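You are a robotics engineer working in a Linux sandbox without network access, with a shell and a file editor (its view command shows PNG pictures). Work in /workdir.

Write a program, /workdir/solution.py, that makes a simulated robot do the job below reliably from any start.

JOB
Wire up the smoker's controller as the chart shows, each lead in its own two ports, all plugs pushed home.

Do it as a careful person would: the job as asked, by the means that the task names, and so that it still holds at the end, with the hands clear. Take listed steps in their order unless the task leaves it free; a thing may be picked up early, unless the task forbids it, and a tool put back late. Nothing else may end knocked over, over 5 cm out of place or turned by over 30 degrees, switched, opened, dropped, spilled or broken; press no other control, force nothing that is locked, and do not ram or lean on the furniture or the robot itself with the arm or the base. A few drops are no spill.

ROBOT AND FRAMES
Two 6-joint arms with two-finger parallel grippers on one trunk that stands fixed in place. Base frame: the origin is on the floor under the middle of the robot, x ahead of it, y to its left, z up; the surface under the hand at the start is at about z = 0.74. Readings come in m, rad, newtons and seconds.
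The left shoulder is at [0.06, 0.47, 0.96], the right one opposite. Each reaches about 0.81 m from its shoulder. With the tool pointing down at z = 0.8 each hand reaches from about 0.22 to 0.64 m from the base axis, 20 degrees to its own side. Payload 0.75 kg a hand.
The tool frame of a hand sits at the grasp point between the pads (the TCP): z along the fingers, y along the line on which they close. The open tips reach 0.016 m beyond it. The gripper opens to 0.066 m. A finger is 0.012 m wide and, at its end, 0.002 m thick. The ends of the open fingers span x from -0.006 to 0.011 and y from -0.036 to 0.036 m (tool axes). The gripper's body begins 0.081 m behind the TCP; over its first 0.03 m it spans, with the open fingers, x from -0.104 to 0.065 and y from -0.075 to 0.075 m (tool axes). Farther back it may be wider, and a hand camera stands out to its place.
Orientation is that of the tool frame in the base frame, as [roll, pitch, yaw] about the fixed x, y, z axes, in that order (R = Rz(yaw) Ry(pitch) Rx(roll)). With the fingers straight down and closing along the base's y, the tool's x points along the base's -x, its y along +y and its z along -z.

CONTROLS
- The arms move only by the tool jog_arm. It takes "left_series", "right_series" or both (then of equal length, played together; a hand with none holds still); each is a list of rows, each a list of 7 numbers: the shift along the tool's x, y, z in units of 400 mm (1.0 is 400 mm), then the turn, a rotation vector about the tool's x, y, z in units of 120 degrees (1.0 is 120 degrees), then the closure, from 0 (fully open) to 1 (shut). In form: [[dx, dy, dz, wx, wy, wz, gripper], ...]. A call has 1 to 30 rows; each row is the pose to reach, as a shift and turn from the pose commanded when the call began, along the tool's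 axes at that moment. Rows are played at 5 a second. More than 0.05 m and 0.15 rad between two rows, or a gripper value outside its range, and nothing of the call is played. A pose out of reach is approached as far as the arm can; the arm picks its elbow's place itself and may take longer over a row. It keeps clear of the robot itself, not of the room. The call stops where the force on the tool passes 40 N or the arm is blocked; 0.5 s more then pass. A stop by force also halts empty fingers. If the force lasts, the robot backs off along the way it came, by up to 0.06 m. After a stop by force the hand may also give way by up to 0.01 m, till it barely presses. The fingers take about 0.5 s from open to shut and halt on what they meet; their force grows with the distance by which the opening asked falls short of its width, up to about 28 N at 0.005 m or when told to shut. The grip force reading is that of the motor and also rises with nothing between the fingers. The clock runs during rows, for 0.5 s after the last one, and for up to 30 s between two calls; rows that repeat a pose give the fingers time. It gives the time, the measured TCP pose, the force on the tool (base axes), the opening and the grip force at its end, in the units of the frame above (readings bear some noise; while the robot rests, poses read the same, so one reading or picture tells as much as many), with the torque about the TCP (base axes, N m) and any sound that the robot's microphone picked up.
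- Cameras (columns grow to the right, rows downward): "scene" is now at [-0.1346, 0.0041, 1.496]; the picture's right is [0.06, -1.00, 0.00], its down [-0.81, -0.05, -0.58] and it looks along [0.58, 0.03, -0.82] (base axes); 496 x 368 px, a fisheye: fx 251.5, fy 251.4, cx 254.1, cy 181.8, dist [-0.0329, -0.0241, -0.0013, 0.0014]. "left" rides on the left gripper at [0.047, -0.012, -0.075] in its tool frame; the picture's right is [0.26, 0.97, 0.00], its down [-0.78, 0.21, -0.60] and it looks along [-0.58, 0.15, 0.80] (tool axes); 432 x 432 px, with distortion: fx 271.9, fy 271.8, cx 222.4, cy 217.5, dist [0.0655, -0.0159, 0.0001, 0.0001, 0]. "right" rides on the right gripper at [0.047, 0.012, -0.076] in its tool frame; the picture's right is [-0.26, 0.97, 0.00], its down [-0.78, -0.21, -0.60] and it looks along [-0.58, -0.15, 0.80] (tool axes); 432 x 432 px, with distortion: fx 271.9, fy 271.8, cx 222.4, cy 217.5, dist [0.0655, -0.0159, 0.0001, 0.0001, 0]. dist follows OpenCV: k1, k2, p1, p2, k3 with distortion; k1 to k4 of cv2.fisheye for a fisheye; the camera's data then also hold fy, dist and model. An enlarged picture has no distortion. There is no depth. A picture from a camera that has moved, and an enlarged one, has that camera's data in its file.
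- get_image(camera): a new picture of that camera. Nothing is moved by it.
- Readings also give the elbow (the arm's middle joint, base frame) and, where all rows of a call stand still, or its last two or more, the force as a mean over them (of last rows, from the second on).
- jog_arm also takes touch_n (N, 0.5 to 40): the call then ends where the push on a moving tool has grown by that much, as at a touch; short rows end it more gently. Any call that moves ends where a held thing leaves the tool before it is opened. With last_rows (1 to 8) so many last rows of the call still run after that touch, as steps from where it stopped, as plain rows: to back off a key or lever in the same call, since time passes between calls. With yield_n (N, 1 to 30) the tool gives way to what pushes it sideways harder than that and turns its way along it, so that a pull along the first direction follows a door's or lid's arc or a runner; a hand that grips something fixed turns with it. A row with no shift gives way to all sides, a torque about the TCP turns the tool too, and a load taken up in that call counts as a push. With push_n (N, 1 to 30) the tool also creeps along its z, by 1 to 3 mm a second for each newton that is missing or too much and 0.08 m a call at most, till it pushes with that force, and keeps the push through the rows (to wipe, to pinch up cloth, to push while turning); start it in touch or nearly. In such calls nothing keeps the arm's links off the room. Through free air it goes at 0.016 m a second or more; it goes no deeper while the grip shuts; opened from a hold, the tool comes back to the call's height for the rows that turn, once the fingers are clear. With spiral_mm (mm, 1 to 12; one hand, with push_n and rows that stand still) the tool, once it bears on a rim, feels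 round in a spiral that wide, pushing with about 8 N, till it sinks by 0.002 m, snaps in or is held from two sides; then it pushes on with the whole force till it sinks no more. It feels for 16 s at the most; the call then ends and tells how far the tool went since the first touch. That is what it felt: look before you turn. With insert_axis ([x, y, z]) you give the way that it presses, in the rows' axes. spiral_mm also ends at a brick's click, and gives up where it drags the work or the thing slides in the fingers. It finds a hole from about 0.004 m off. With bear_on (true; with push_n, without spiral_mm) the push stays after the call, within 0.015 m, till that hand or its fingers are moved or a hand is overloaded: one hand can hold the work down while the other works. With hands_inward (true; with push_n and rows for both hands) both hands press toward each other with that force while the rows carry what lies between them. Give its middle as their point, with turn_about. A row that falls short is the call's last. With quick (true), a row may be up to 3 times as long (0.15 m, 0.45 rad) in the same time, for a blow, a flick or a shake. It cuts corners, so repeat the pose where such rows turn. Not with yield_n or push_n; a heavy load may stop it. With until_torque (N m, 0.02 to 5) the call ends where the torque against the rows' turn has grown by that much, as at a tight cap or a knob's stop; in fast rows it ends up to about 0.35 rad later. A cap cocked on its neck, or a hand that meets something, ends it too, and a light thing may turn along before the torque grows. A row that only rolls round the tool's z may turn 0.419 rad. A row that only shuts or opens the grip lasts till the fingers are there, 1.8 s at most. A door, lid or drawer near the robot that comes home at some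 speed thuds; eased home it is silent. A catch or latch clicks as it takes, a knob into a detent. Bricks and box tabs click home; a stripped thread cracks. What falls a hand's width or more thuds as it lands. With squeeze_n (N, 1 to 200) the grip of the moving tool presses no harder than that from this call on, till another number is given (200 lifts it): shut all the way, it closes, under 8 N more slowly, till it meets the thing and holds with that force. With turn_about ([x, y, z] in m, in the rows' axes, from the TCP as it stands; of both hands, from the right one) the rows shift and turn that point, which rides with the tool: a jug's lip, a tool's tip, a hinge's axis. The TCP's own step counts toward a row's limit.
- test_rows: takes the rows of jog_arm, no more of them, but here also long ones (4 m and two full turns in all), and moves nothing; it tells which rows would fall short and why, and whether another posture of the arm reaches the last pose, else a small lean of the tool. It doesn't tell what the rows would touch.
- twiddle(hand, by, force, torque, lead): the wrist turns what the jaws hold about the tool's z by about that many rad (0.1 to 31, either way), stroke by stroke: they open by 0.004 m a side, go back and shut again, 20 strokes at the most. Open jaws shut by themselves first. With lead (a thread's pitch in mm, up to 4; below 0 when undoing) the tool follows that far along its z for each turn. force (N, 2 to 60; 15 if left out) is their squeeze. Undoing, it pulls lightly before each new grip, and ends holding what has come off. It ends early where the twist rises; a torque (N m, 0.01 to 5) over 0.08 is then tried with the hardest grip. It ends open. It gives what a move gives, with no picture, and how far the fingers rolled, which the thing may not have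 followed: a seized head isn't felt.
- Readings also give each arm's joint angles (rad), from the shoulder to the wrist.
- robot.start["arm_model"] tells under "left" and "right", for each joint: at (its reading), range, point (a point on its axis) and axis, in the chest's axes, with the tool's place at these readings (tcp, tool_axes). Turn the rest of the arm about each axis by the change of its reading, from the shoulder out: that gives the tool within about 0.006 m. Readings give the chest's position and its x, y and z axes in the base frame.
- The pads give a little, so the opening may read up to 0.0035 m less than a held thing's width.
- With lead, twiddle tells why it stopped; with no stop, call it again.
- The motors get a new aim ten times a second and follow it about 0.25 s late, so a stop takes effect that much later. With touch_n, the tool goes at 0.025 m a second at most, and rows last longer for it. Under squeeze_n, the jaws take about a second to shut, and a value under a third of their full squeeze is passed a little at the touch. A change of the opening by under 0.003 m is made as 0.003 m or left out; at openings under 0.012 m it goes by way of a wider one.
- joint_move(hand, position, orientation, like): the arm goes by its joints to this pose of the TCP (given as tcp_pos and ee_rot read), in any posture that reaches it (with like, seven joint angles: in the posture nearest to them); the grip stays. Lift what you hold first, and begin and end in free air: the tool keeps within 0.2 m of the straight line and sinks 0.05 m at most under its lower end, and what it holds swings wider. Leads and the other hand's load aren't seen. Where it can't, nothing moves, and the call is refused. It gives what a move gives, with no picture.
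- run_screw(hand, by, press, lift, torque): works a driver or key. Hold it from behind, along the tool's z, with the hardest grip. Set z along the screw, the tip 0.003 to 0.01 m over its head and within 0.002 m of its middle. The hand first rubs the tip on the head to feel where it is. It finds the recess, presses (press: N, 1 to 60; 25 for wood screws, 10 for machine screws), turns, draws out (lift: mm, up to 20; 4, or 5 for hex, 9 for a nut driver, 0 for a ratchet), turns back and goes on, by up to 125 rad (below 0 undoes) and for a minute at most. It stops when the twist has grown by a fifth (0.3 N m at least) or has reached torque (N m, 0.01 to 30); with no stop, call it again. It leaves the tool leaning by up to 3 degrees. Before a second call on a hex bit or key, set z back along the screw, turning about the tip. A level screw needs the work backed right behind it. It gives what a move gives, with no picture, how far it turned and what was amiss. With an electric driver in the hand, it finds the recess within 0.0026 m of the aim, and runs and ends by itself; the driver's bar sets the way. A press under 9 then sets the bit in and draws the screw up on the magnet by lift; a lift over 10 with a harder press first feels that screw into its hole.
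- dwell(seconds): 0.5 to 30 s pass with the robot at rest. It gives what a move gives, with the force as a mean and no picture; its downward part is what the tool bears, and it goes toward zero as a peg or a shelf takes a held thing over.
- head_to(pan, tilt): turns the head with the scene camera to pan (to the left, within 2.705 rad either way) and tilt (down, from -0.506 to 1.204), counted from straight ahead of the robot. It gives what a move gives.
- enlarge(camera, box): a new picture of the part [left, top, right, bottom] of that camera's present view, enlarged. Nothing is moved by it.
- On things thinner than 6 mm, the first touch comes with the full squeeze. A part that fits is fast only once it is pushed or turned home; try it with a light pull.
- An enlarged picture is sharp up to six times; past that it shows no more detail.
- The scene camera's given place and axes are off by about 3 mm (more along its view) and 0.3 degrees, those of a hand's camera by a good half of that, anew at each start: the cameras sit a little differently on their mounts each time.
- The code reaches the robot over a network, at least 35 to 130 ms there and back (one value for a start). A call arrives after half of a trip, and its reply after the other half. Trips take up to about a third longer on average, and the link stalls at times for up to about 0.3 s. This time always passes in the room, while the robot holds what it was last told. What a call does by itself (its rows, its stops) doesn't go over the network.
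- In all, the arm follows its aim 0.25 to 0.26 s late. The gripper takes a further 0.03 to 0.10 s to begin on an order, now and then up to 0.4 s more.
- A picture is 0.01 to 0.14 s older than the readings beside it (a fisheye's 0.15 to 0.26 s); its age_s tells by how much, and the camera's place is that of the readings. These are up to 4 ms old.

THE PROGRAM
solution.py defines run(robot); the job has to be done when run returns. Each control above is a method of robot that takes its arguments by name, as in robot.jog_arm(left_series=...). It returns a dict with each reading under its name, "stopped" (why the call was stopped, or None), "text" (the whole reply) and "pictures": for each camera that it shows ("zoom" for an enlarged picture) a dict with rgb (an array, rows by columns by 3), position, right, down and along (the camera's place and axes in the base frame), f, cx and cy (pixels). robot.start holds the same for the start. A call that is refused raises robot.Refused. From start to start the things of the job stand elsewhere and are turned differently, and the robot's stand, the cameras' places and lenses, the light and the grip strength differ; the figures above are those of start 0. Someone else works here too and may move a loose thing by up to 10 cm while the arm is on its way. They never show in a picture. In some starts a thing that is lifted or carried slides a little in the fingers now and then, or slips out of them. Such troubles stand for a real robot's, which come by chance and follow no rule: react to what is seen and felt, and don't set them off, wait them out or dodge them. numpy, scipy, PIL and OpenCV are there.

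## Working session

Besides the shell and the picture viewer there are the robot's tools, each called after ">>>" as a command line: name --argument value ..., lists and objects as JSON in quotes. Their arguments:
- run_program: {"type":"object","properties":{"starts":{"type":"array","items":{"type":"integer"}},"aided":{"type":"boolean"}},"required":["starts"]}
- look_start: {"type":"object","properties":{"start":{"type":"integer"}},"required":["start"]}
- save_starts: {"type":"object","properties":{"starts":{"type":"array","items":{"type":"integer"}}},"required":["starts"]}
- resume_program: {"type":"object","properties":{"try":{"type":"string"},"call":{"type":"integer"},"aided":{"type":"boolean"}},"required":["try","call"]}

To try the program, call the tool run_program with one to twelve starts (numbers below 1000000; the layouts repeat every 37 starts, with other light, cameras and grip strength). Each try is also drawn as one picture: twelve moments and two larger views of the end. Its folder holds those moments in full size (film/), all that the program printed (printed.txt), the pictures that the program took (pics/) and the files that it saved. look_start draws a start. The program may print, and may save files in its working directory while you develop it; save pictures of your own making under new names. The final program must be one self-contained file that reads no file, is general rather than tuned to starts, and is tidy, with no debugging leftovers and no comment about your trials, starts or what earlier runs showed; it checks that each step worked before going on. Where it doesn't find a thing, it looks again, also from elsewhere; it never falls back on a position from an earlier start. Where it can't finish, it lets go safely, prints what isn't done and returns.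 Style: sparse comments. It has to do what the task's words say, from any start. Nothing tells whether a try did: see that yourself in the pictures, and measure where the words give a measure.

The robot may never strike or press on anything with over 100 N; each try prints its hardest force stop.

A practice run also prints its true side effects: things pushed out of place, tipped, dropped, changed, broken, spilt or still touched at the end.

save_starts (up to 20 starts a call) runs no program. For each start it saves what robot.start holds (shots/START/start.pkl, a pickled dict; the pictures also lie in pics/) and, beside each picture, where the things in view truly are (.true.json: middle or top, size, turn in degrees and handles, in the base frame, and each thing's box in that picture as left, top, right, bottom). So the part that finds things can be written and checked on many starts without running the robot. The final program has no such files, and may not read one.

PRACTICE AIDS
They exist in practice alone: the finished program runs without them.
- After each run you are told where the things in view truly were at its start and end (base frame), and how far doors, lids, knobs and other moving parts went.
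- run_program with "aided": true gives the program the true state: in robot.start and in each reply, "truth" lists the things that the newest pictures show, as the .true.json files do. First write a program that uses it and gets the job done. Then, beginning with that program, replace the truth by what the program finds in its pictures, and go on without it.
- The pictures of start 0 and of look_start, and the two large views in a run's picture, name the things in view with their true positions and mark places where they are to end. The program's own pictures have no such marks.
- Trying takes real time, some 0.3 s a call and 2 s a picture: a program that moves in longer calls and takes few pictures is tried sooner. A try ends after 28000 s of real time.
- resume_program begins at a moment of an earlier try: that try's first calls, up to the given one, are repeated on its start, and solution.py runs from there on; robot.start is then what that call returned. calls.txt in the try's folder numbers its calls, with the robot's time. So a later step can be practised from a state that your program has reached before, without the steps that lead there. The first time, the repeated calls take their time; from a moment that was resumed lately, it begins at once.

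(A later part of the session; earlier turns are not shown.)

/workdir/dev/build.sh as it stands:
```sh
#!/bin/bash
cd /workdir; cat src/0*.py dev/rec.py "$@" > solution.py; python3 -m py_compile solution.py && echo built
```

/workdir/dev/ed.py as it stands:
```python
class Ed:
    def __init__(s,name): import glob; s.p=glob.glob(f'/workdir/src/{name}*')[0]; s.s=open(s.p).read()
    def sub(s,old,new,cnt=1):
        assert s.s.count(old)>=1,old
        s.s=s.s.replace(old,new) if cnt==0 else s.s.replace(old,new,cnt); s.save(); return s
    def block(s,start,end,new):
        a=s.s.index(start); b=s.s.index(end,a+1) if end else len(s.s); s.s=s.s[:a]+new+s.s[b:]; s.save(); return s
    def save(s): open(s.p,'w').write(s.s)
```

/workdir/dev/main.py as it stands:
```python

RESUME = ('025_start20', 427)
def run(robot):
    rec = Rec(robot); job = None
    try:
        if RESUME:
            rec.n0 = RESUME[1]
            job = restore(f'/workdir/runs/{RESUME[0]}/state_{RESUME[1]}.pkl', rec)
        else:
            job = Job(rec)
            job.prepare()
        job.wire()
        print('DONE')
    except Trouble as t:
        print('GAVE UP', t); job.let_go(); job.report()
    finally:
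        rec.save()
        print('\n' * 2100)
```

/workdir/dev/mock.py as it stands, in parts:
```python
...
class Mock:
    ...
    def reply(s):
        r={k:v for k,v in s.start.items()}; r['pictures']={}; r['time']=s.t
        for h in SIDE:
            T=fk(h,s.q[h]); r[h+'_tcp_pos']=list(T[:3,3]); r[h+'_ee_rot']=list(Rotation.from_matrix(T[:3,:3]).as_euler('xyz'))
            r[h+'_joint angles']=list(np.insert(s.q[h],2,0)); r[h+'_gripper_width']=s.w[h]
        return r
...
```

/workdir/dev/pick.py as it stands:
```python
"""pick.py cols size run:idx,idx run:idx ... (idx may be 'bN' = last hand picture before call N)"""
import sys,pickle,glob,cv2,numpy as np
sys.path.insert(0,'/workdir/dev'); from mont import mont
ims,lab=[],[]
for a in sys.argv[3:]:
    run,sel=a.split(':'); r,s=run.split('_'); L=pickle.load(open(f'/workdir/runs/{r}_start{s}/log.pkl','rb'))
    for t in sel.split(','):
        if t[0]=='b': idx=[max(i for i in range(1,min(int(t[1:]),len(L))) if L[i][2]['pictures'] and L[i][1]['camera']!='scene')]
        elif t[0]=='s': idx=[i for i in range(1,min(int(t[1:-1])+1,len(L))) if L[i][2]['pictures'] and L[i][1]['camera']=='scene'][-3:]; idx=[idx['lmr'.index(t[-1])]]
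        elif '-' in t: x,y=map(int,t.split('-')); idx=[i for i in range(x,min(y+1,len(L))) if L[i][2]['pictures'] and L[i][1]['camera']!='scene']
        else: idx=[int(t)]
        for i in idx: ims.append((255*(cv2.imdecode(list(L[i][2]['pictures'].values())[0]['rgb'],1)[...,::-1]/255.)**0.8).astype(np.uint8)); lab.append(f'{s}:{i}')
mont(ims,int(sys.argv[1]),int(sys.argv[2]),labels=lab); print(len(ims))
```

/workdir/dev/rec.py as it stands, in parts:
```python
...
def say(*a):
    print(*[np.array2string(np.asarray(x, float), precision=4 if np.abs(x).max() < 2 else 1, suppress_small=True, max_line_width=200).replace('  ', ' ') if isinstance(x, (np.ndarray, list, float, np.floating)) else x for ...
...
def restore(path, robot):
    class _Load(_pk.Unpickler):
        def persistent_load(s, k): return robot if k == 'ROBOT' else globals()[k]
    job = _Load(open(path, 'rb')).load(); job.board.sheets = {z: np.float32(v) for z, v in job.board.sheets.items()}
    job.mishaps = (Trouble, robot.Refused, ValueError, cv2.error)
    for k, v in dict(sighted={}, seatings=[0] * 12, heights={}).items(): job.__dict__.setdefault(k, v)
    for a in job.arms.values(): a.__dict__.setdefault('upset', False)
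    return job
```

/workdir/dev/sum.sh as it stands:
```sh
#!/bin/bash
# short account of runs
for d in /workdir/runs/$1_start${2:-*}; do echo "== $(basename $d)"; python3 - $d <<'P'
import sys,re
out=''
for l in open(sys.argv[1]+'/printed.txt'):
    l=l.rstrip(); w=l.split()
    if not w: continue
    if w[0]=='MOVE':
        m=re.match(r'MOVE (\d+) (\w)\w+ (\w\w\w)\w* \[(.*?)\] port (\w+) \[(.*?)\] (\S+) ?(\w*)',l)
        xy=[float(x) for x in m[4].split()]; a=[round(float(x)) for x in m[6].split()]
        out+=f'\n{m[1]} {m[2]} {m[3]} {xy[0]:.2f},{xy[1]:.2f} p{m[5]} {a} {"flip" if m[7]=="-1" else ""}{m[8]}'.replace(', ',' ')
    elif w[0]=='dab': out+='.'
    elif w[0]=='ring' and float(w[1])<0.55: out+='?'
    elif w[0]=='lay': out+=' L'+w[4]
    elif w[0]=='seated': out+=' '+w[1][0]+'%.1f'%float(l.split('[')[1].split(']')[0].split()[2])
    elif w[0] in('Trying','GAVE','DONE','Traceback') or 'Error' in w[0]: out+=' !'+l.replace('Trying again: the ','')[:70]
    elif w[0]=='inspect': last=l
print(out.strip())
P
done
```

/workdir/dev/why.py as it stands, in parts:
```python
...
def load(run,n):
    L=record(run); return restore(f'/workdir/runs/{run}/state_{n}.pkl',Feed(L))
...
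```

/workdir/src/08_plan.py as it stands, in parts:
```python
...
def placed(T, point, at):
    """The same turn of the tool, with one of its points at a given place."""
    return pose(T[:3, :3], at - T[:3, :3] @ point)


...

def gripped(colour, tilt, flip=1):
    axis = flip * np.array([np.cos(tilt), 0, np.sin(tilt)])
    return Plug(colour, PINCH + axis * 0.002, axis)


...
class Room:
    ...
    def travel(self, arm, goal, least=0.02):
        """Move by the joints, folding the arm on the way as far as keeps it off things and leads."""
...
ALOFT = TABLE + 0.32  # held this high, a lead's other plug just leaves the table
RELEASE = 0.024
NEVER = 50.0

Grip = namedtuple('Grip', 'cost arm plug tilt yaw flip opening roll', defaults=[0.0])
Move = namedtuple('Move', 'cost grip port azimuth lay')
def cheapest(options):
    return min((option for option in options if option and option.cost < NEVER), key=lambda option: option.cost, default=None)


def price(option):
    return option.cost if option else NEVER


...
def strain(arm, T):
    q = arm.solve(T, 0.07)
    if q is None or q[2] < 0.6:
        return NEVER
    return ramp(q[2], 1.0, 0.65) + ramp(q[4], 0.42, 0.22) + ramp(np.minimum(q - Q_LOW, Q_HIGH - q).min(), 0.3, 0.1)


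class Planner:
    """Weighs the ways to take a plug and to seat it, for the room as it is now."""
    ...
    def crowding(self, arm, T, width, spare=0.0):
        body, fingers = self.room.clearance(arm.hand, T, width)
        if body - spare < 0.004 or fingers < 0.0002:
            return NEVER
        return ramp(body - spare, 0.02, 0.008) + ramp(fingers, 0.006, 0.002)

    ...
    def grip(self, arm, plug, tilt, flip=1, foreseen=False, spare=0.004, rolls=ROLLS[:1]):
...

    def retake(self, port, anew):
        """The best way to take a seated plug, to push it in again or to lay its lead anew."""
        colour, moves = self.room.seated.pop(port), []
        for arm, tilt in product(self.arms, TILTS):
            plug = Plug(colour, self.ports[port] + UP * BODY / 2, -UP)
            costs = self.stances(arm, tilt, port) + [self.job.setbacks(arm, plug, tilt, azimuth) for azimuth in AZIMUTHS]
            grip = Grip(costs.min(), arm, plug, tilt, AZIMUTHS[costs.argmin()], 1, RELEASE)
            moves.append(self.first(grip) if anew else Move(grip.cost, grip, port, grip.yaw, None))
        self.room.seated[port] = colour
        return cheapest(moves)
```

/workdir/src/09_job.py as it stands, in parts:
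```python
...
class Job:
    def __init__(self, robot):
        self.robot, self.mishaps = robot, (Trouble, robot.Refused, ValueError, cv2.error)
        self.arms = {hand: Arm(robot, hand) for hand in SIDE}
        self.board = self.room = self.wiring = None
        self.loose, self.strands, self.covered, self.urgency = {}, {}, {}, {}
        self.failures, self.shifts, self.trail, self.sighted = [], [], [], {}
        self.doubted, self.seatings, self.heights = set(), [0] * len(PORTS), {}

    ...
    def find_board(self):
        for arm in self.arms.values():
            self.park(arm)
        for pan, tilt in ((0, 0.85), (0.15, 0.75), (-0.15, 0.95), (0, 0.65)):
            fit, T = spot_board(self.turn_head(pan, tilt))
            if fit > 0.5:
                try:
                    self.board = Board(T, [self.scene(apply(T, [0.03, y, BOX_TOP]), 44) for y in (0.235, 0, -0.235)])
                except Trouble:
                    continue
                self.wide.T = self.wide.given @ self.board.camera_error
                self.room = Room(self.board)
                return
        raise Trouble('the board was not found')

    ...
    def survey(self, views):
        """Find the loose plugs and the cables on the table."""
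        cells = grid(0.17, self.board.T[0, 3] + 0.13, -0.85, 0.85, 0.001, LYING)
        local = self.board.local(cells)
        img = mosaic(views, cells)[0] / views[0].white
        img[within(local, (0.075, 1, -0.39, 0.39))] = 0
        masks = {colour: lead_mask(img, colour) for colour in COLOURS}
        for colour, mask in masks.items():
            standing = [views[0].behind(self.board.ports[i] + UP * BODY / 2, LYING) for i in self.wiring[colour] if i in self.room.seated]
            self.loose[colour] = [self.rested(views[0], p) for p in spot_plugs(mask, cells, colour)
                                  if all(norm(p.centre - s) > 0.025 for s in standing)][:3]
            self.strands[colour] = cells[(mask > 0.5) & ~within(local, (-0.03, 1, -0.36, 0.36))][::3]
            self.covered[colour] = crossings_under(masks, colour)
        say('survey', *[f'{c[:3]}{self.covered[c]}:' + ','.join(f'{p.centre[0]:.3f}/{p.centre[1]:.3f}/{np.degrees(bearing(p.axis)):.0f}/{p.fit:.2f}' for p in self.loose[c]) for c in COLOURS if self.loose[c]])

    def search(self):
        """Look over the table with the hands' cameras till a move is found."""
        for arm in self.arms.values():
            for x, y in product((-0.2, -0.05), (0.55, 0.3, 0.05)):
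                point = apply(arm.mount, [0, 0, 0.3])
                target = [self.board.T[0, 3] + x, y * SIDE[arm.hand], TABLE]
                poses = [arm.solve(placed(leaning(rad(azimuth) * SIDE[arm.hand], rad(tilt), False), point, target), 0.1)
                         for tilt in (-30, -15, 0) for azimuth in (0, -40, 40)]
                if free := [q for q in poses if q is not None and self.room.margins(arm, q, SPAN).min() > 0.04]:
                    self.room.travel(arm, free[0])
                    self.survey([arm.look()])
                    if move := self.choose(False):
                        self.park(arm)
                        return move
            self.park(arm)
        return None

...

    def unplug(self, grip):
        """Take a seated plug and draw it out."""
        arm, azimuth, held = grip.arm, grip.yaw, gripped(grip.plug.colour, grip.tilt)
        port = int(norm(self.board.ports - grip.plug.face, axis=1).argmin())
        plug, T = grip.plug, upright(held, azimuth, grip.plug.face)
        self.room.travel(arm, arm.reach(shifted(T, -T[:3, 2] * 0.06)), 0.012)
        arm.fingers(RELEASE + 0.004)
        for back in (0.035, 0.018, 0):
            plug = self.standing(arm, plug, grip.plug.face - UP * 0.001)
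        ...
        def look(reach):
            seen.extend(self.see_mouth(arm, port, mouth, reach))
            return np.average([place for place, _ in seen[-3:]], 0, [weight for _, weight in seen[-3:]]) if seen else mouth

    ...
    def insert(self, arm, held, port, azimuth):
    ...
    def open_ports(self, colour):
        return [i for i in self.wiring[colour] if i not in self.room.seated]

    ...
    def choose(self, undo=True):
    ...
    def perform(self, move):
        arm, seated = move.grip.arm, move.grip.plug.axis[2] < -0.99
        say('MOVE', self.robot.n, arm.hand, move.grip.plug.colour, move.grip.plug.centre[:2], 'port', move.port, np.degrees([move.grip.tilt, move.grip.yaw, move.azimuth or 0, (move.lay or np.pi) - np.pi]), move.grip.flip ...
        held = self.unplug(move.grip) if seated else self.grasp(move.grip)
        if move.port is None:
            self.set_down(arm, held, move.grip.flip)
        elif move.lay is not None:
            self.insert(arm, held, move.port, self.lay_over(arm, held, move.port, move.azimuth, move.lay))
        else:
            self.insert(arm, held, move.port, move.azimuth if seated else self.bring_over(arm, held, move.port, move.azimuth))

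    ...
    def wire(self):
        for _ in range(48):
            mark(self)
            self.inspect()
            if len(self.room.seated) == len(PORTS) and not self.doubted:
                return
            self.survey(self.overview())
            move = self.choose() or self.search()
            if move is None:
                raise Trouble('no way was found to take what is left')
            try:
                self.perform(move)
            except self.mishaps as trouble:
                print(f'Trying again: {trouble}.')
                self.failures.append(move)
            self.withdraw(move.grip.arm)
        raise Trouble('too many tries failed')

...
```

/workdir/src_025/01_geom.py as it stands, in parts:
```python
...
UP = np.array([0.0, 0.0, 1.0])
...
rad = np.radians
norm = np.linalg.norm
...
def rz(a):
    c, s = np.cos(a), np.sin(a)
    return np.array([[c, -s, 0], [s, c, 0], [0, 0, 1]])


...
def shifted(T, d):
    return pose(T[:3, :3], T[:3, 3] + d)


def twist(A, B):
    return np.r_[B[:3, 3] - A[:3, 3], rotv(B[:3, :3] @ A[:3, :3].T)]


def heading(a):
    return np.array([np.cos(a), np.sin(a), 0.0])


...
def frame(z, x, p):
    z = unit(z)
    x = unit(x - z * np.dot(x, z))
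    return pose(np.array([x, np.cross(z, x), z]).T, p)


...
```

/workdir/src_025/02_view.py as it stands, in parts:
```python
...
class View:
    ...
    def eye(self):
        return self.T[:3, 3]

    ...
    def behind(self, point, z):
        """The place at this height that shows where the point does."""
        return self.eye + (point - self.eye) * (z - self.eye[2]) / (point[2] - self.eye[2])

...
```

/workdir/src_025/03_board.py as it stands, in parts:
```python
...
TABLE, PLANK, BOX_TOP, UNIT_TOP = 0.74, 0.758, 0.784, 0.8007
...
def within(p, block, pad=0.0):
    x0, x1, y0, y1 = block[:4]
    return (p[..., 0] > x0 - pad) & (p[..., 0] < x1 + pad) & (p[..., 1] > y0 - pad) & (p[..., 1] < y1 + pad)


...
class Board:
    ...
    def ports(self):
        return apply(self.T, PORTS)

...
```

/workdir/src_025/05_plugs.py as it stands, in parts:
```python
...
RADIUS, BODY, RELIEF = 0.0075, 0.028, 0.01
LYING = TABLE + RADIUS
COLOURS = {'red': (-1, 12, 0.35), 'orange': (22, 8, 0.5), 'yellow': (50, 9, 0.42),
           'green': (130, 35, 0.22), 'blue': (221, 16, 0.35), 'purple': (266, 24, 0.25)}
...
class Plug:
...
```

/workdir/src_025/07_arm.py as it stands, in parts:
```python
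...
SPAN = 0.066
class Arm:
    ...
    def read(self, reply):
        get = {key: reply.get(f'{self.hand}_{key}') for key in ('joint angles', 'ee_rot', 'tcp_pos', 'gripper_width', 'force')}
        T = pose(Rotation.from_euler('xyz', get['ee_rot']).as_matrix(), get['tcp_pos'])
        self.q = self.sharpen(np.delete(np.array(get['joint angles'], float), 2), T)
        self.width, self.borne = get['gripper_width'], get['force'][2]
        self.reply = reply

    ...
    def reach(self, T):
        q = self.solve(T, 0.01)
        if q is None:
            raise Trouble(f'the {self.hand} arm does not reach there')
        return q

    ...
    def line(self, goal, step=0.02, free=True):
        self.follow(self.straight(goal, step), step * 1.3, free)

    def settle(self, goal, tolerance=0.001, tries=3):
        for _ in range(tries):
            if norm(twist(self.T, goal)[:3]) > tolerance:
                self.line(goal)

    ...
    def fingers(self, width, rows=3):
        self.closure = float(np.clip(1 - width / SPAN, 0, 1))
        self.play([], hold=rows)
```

View /workdir/pics/m.png

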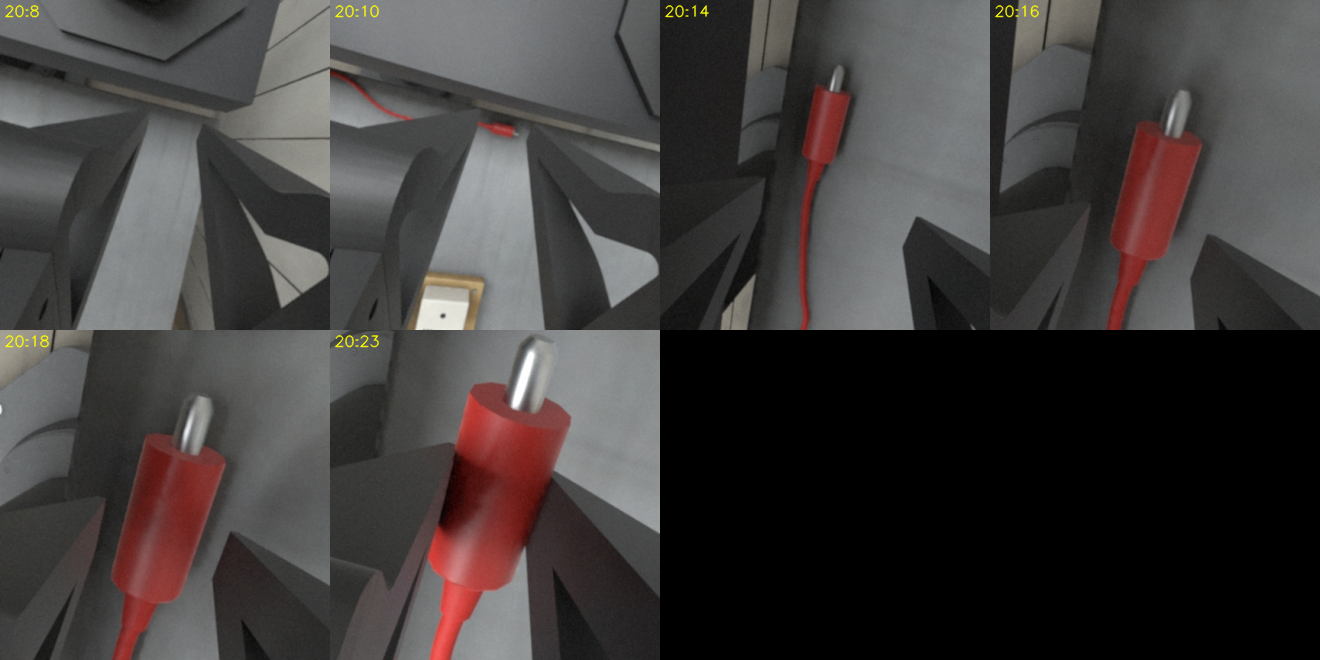

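```bash
cd /workdir; cat > /tmp/e.py <<'E'
import sys; sys.path.insert(0,'dev')
from ed import Ed
v=Ed('02')
v.sub("return self.eye + (point - self.eye) * (z - self.eye[2]) / (point[2] - self.eye[2])","return self.eye + (point - self.eye) * (z - self.eye[2]) / (point[..., 2:] - self.eye[2])")
Ed('05').sub("LYING = TABLE + RADIUS\n","LYING, CABLE = TABLE + RADIUS, TABLE + 0.003\n")
p=Ed('08')
p.sub('''def gripped(colour''','''def rake_pose(tip, way, turn):
    """Shut fingers with their tip on the table, leaning the way they are to be drawn."""
    T = frame(-UP - way * 0.36, rz(turn) @ way, np.zeros(3))
    return placed(T, [0.002, 0, 0.016], [*tip[:2], TABLE + 0.0012])


def gripped(colour''')
p.sub('''    def retake(self, port, anew):''','''    def rake(self):
        """The best way to draw a lead that offers no grip into the open, with shut fingers set behind its cable."""
        moves, middle = [], self.ports[0, 0] - 0.14
        for colour, pts in self.job.strands.items():
            for point in pts[::12] if self.job.open_ports(colour) else ():
                way = heading(0) * np.sign(middle - point[0])
                tip = point - way * 0.012
                if not 0.06 < abs(middle - point[0]) < 0.14 or norm(pts - tip, axis=1).min() < 0.008:
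                    continue
                base = sum(10 + 3 * (norm(tip - other) < 0.03) for other in self.job.raked) + 3 * norm(point - pts.mean(0))
                for arm, turn in product(self.arms, rad([0, 90, 180, 270])):
                    T = rake_pose(tip, way, turn)
                    cost = base + sum(strain(arm, shifted(T, d)) for d in (0, way * RAKE, -T[:3, 2] * 0.08))
                    if cost < price(cheapest(moves)):
                        cost += self.crowding(arm, T, 0, 0.004) + min(self.crowding(arm, shifted(T, -way * 0.006), 0), 3)
                        moves.append(Move(cost, Grip(cost, arm, Plug(colour, tip, way), 0.0, turn, 1, 0.0), None, None, None))
        return cheapest(moves)

    def retake(self, port, anew):''')
p.sub("RELEASE = 0.024\n","RELEASE, RAKE = 0.024, 0.07\n")
j=Ed('09')
j.sub("self.failures, self.shifts, self.trail, self.sighted = [], [], [], {}","self.failures, self.shifts, self.raked, self.trail, self.sighted = [], [], [], [], {}")
j.sub("self.strands[colour] = cells[(mask > 0.5) & ~within(local, (-0.03, 1, -0.36, 0.36))][::3]","self.strands[colour] = views[0].behind(cells[(mask > 0.5) & ~within(local, (-0.03, 1, -0.36, 0.36))][::3], CABLE)")
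j.sub('''        for arm in self.arms.values():
            for x, y in product((-0.2, -0.05)''','''        for arm in self.arms.values():
            arm.fingers(SPAN)
            for x, y in product((-0.2, -0.05)''')
j.sub('''                    self.survey([arm.look()])
''','''                    known = dict(self.strands)
                    self.survey([arm.look()])
                    self.strands = {colour: np.vstack([pts, self.strands[colour]]) for colour, pts in known.items()}
''')
j.sub('''    def unplug(self, grip):''','''    def rake(self, grip):
        arm, tip, way = grip.arm, grip.plug.centre, grip.plug.axis
        T = rake_pose(tip, way, grip.yaw)
        self.raked.append(tip)
        self.room.travel(arm, arm.reach(shifted(T, -T[:3, 2] * 0.08)))
        arm.fingers(0)
        arm.settle(shifted(T, -T[:3, 2] * 0.02))
        arm.line(T, 0.005, free=False)
        say(' rake', np.degrees(grip.yaw), twist(T, arm.T)[:3] * 1000, arm.reply[arm.hand + '_force'])
        arm.line(shifted(T, way * RAKE), 0.008, free=False)
        say(' raked', twist(T, arm.T)[:3] * 1000, arm.reply[arm.hand + '_force'])

    def unplug(self, grip):''')
j.sub('''        held = self.unplug(move.grip) if seated''','''        if not move.grip.opening:
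            return self.rake(move.grip)
        held = self.unplug(move.grip) if seated''')
j.sub("move = self.choose() or self.search()\n","move = self.choose() or self.search() or Planner(self).rake()\n")
E
python3 /tmp/e.py; sed -i "s/dict(sighted={},/dict(raked=[], sighted={},/" dev/rec.py
cat > dev/main_rake.py <<'E'

ROLLS = ROLLS[:1]
E
dev/build.sh dev/main.py dev/main_rake.py
```

```text
built
```

>>> resume_program --try "025_start20" --call 427

```text
start 20: the program ran to its end; ended at 747 s after 117 calls; force stops 0; side effects: none; picture: runs/028_start20/film.png
truly, at the start (base frame, m): red lead middle [0.204, 0.131, 0.743]; red plug middle [0.204, 0.297, 0.747], turned 4.0 degrees; orange lead middle [0.357, -0.287, 0.743]; orange plug middle [0.375, -0.122, 0.747], turned 4.0 degrees; orange plug middle [0.339, -0.451, 0.747], turned -3.0 degrees; purple lead middle [0.264, 0.128, 0.743]; purple plug middle [0.238, 0.292, 0.747], turned 19.0 degrees; purple plug middle [0.289, -0.036, 0.747], turned 12.0 degrees; yellow lead middle [0.38, 0.131, 0.743]; yellow plug middle [0.386, 0.299, 0.747], turned 8.0 degrees; yellow plug middle [0.373, -0.037, 0.747], turned 1.0 degrees; green lead middle [0.227, -0.306, 0.743]; blue lead middle [0.293, -0.266, 0.743]; blue plug middle [0.322, -0.103, 0.747], turned -8.0 degrees; wiring chart middle [0.73, -0.162, 0.873], turned -96.0 degrees
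truly, at the end (base frame, m): red lead middle [0.457, 0.151, 0.84]; red plug middle [0.466, 0.013, 0.814], turned 11.0 degrees; orange lead middle [0.471, 0.145, 0.882]; orange plug middle [0.454, 0.195, 0.797], turned 25.0 degrees; orange plug middle [0.466, 0.047, 0.815], turned -156.0 degrees; purple lead middle [0.449, 0.045, 0.831]; purple plug middle [0.453, 0.12, 0.797], turned -152.0 degrees; yellow lead middle [0.48, -0.117, 0.882]; yellow plug middle [0.466, -0.023, 0.812], turned -20.0 degrees; yellow plug middle [0.453, -0.2, 0.795], turned 153.0 degrees; green lead middle [0.447, -0.224, 0.848]; green plug middle [0.453, -0.275, 0.795], turned -40.0 degrees; green plug middle [0.466, -0.128, 0.812], turned -117.0 degrees; blue lead middle [0.467, -0.22, 0.841]; blue plug middle [0.453, -0.349, 0.798], turned -15.0 degrees; blue plug middle [0.466, -0.093, 0.814], turned 169.0 degrees
. 0.] [ 0.1602 -0.8318 -0.8743]
  push 7 [ 0. -0.1 5.2] [ 2.9 -4.7 12. ] 
  push 11 [-0.4145 -0.1098 -0.1022] [ 4.9 -4.2 15.9] snap
 stands 0.6438 [-0.5316 0.3265 0.1229]
 seated True [-0.5316 0.3265 0.1229] [ 0.0132 -0.0353 -0.9993]
MARK 541 t 746
inspect 1:0.84/0.7 2:0.66/0.5 0:0.68/1.2 6:0.84/0.2 10:0.75/-0.3 9:0.81/0.0 8:0.87/-0.2 11:0.86/-0.2 7:0.54/0.2 5:0.82/0.9 3:0.82/0.1 4:0.68/0.4
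DONE
```

```bash
cd /workdir; grep -v "^$" runs/028_start20/printed.txt | grep -v "^options$\|^survey$" | head -20 | cut -c1-200; dev/sum.sh 028; python3 dev/pick.py 4 330 028_20:6-50,s56l,s56m;  sed -i "s/^RESUME = .*/RESUME = ('025_start19', 445)/" dev/main.py; dev/build.sh dev/main.py dev/main_rake.py
```

```text
MARK 427 t 573
inspect 1:0.84/0.7 2:0.66/0.5 6:0.80/-0.3 10:0.77/-0.3 9:0.78/-0.0 8:0.87/-0.1 11:0.85/-0.2 5:0.81/0.9 3:0.82/0.0 4:0.68/0.4
survey red0:0.203/0.295/90/0.95
survey red0:0.205/-0.036/-90/0.87
survey red0:0.205/0.297/90/0.92
survey red0:0.205/-0.038/-90/0.84
survey red0:0.205/-0.032/-90/0.94
survey red0:0.207/-0.033/-90/0.86 pur1:0.487/-0.069/-24/0.47
MOVE 461 left red [0.2114 0.1768] port None [0. 0. 0. 0.] 1 
 rake 0. [1.6 1.1 4.4] [ 4.7 3.5 18.4]
 raked [63.8 -3.4 4.3] [-15.  7.4 12. ]
MARK 471 t 658
inspect 1:0.84/0.7 2:0.65/0.5 6:0.79/-0.3 10:0.76/-0.4 9:0.76/-0.1 8:0.87/-0.1 11:0.84/-0.2 5:0.82/0.9 3:0.82/0.0 4:0.68/0.4
survey red0:0.236/0.273/114/0.94
options red:0.8
MOVE 477 left red [0.2363 0.273 ] port 0 [ 40. 15. 20. -40.] 1 
 sight 2 0.8688 [0.2339 0.2698 0.7481] [-0.3723 0.9276 -0.0309]
 sight 3 0.8812 [0.2339 0.2695 0.7476] [-0.3717 0.9281 -0.0202]
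 sight 3 0.875 [0.2339 0.2693 0.7483] [-0.366  0.9291 -0.0538]
 down [40. 15. 0.] 0.0372 [0.3113 0.3624 0.0116] [ 8.4 -10.1 -8.1]
== 028_start20
461 l red 0.21,0.18 pNone [0 0 0 0] 
477 l red 0.24,0.27 p0 [40 15 20 -40]  L0.17. T0.1
513 l red 0.40,0.37 p7 [24 15 0 0] . T0.1 !DONE
14
built
```

View /workdir/pics/m.png

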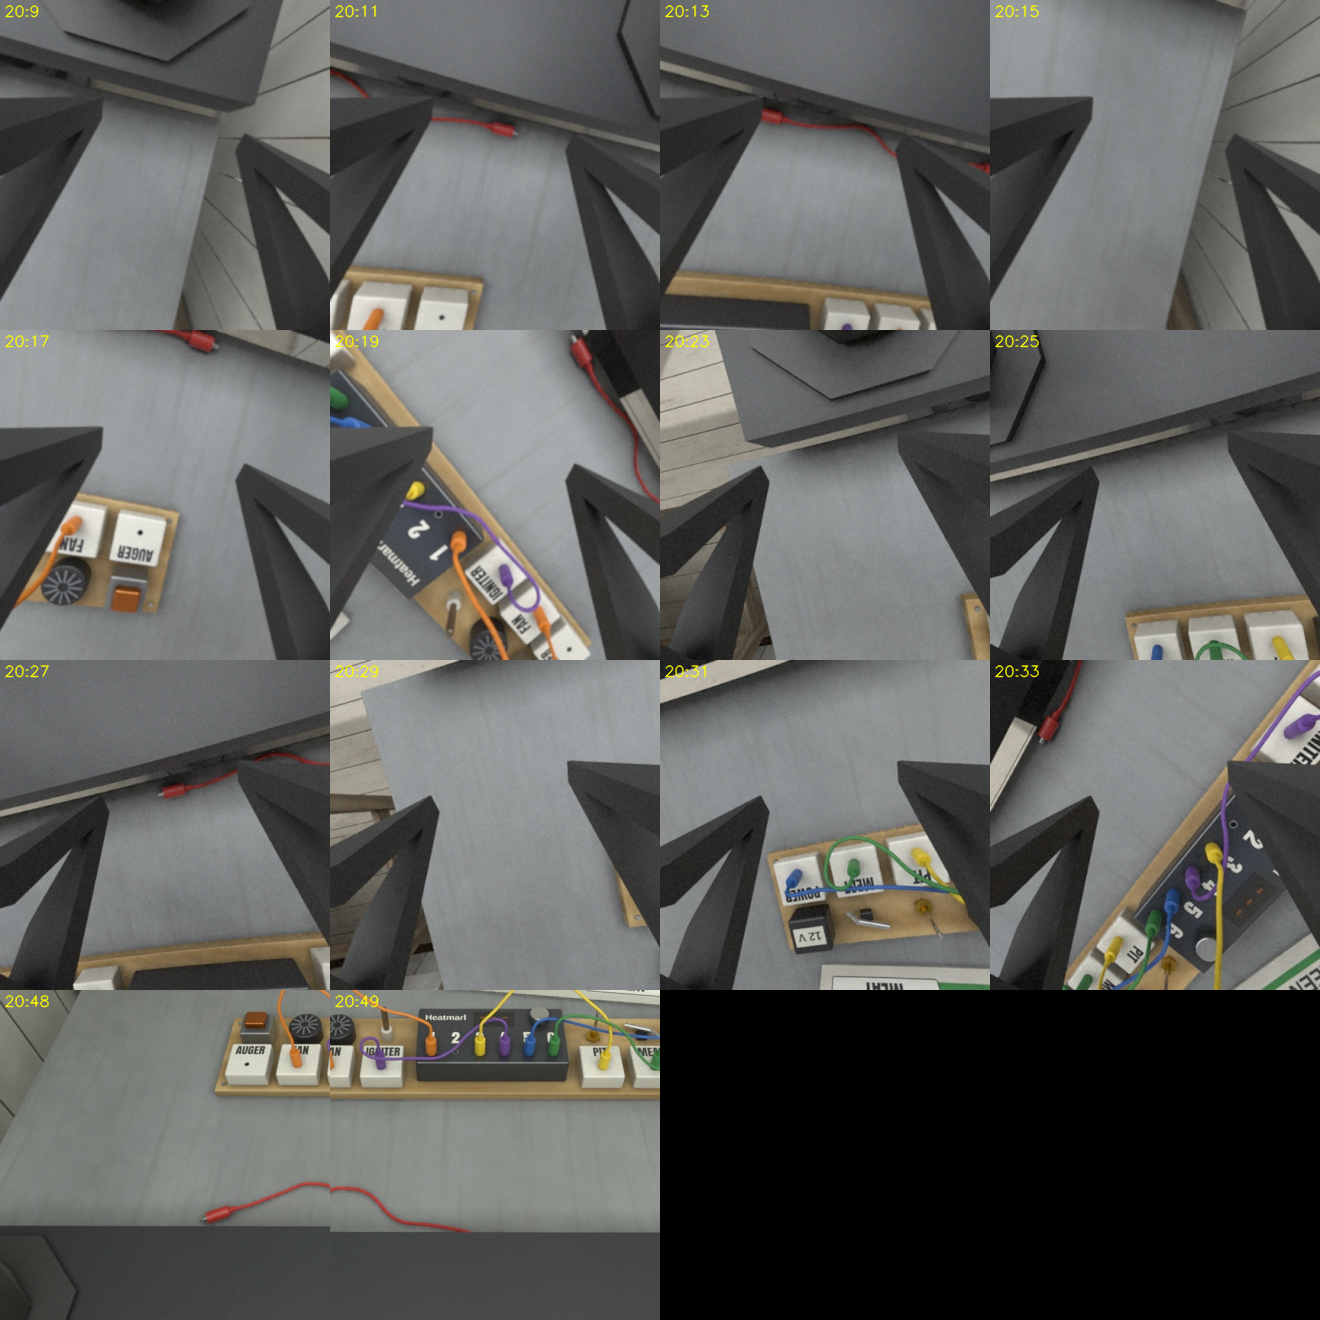

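>>> resume_program --try "025_start19" --call 445

```text
start 19: the program ran to its end; ended at 997 s after 218 calls; force stops 0; side effects: none; picture: runs/029_start19/film.png
truly, at the start (base frame, m): red lead middle [0.406, 0.274, 0.744]; red plug middle [0.459, 0.117, 0.747], turned -170.0 degrees; orange lead middle [0.459, -0.194, 0.743]; orange plug middle [0.454, -0.029, 0.747], turned 12.0 degrees; orange plug middle [0.464, -0.36, 0.747], turned 5.0 degrees; purple lead middle [0.371, 0.071, 0.743]; purple plug middle [0.328, 0.231, 0.747], turned 25.0 degrees; purple plug middle [0.413, -0.089, 0.747], turned 18.0 degrees; yellow lead middle [0.415, 0.185, 0.743]; yellow plug middle [0.415, 0.353, 0.747], turned 8.0 degrees; yellow plug middle [0.415, 0.017, 0.747], turned 3.0 degrees; green lead middle [0.375, -0.328, 0.743]; green plug middle [0.331, -0.166, 0.747], turned 19.0 degrees; green plug middle [0.418, -0.491, 0.747], turned 22.0 degrees; blue lead middle [0.289, -0.269, 0.743]; blue plug middle [0.264, -0.105, 0.747], turned 11.0 degrees
truly, at the end (base frame, m): red lead middle [0.514, 0.151, 0.835]; red plug middle [0.503, 0.268, 0.798], turned 28.0 degrees; red plug middle [0.516, 0.013, 0.815], turned 50.0 degrees; orange lead middle [0.52, 0.144, 0.882]; orange plug middle [0.504, 0.195, 0.798], turned 31.0 degrees; purple lead middle [0.512, 0.052, 0.84]; purple plug middle [0.504, 0.12, 0.798], turned 37.0 degrees; purple plug middle [0.516, -0.057, 0.814], turned 8.0 degrees; yellow lead middle [0.539, -0.109, 0.854]; yellow plug middle [0.503, -0.2, 0.795], turned 137.0 degrees; yellow plug middle [0.516, -0.023, 0.812], turned 155.0 degrees; green lead middle [0.542, -0.206, 0.879]; green plug middle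 [0.516, -0.128, 0.812], turned -16.0 degrees; green plug middle [0.503, -0.275, 0.795], turned -178.0 degrees; blue lead middle [0.507, -0.23, 0.84]; blue plug middle [0.503, -0.348, 0.798], turned 165.0 degrees
] 0.0137
 dab [0. 0.] [ 1.1 0.2 -2.1]
  push 7 [1.1 0.2 4.1] [ 0.9 -0.2 12.6] 
  push 11 [ 0.629  0.3623 -0.2055] [ 1.3 0.9 20.1] snap
 stands 0.8625 [0.0125 0.0837 0.3413]
 seated True [0.0125 0.0837 0.3413] [-0.0014 0.0049 -1.  ]
MARK 660 t 996
inspect 0:0.62/0.5 2:0.69/0.5 1:0.84/0.6 11:0.83/0.2 10:0.81/-0.7 7:0.86/0.3 8:0.87/-0.3 9:0.83/-0.3 6:0.86/-0.3 4:0.81/0.2 5:0.64/1.2 3:0.82/-0.1
DONE
```

```bash
cd /workdir; grep -v "^$" runs/029_start19/printed.txt | grep  "MOVE\|rake\|Try\|survey ora" | head -60 | cut -c1-200; dev/sum.sh 029; python3 - <<'E'
import pickle
L=pickle.load(open('/workdir/runs/029_start19/log.pkl','rb'))
import re
print([int(x)-445 for x in re.findall(r'MOVE (\d+)',open('/workdir/runs/029_start19/printed.txt').read())])
E
```

```text
survey ora0:0.455/-0.034/90/0.91,0.466/-0.367/-84/0.85
survey ora0:0.454/-0.036/90/0.94
survey ora0:0.465/-0.366/-84/0.87
survey ora0:0.454/-0.033/90/0.93,0.459/-0.357/156/0.47
MOVE 473 right orange [ 0.4586 -0.3566] port 6 [ 24. 15. 20. -40.] 1 
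Trying again: the orange plug lies otherwise than it seemed.
survey ora0:0.455/-0.034/90/0.91,0.465/-0.365/-88/1.00
survey ora0:0.455/-0.036/90/0.93
survey ora0:0.465/-0.365/-88/1.00
survey ora0:0.454/-0.034/90/0.93,0.460/-0.355/156/0.47
MOVE 506 right orange [ 0.4596 -0.3546] port None [ 0. 15. 0. 0.] 1 
Trying again: the orange plug lies otherwise than it seemed.
survey ora0:0.455/-0.034/90/0.91,0.464/-0.364/-88/1.00
survey ora0:0.455/-0.036/90/0.92
survey ora0:0.464/-0.364/-88/1.00
survey ora0:0.454/-0.032/90/0.93,0.462/-0.366/138/0.62
MOVE 539 right orange [ 0.4622 -0.366 ] port None [-20. 45.  0.  0.] 1 
Trying again: the orange plug lies otherwise than it seemed.
survey ora0:0.455/-0.034/90/0.91,0.464/-0.365/-88/1.00
survey ora0:0.454/-0.036/90/0.94
survey ora0:0.464/-0.365/-88/1.00
survey ora0:0.455/-0.033/90/0.92
survey ora0:0.464/-0.365/-88/1.00
survey ora0:0.455/-0.031/90/0.95
MOVE 578 right orange [ 0.4586 -0.2384] port None [ 0. 90. 0. 0.] 1 
 rake 90. [-0.0637 0.0737 -0.6448] [-8.1 -5.  5.5]
 raked [-67.8 -0.3  1.2] [ 8.3 6.6 -6.9]
survey ora0:0.451/-0.041/66/0.92,0.448/-0.350/-54/0.92
MOVE 594 right orange [ 0.4482 -0.35 ] port 6 [ 32.  0. 20. -40.] 1 
survey ora2:0.326/0.197/156/0.94
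MOVE 632 left orange [0.3262 0.197 ] port 1 [ 32. -15.  0.  0.] 1 
== 029_start19
473 r ora 0.46,-0.36 p6 [24 15 20 -40]  !orange plug lies otherwise than it seemed.
506 r ora 0.46,-0.35 pNone [0 15 0 0]  !orange plug lies otherwise than it seemed.
539 r ora 0.46,-0.37 pNone [-20 45 0 0]  !orange plug lies otherwise than it seemed.
578 r ora 0.46,-0.24 pNone [0 90 0 0] 
594 r ora 0.45,-0.35 p6 [32 0 20 -40]  L0.17. T-0.3
632 l ora 0.33,0.20 p1 [32 -15 0 0] . T0.3 !DONE
[28, 61, 94, 133, 149, 187]
```

```bash
cd /workdir; sed -i "s/^RESUME = .*/RESUME = None/" dev/main.py; dev/build.sh dev/main.py; rm -rf src_029; cp -r src src_029
```

```text
built
```

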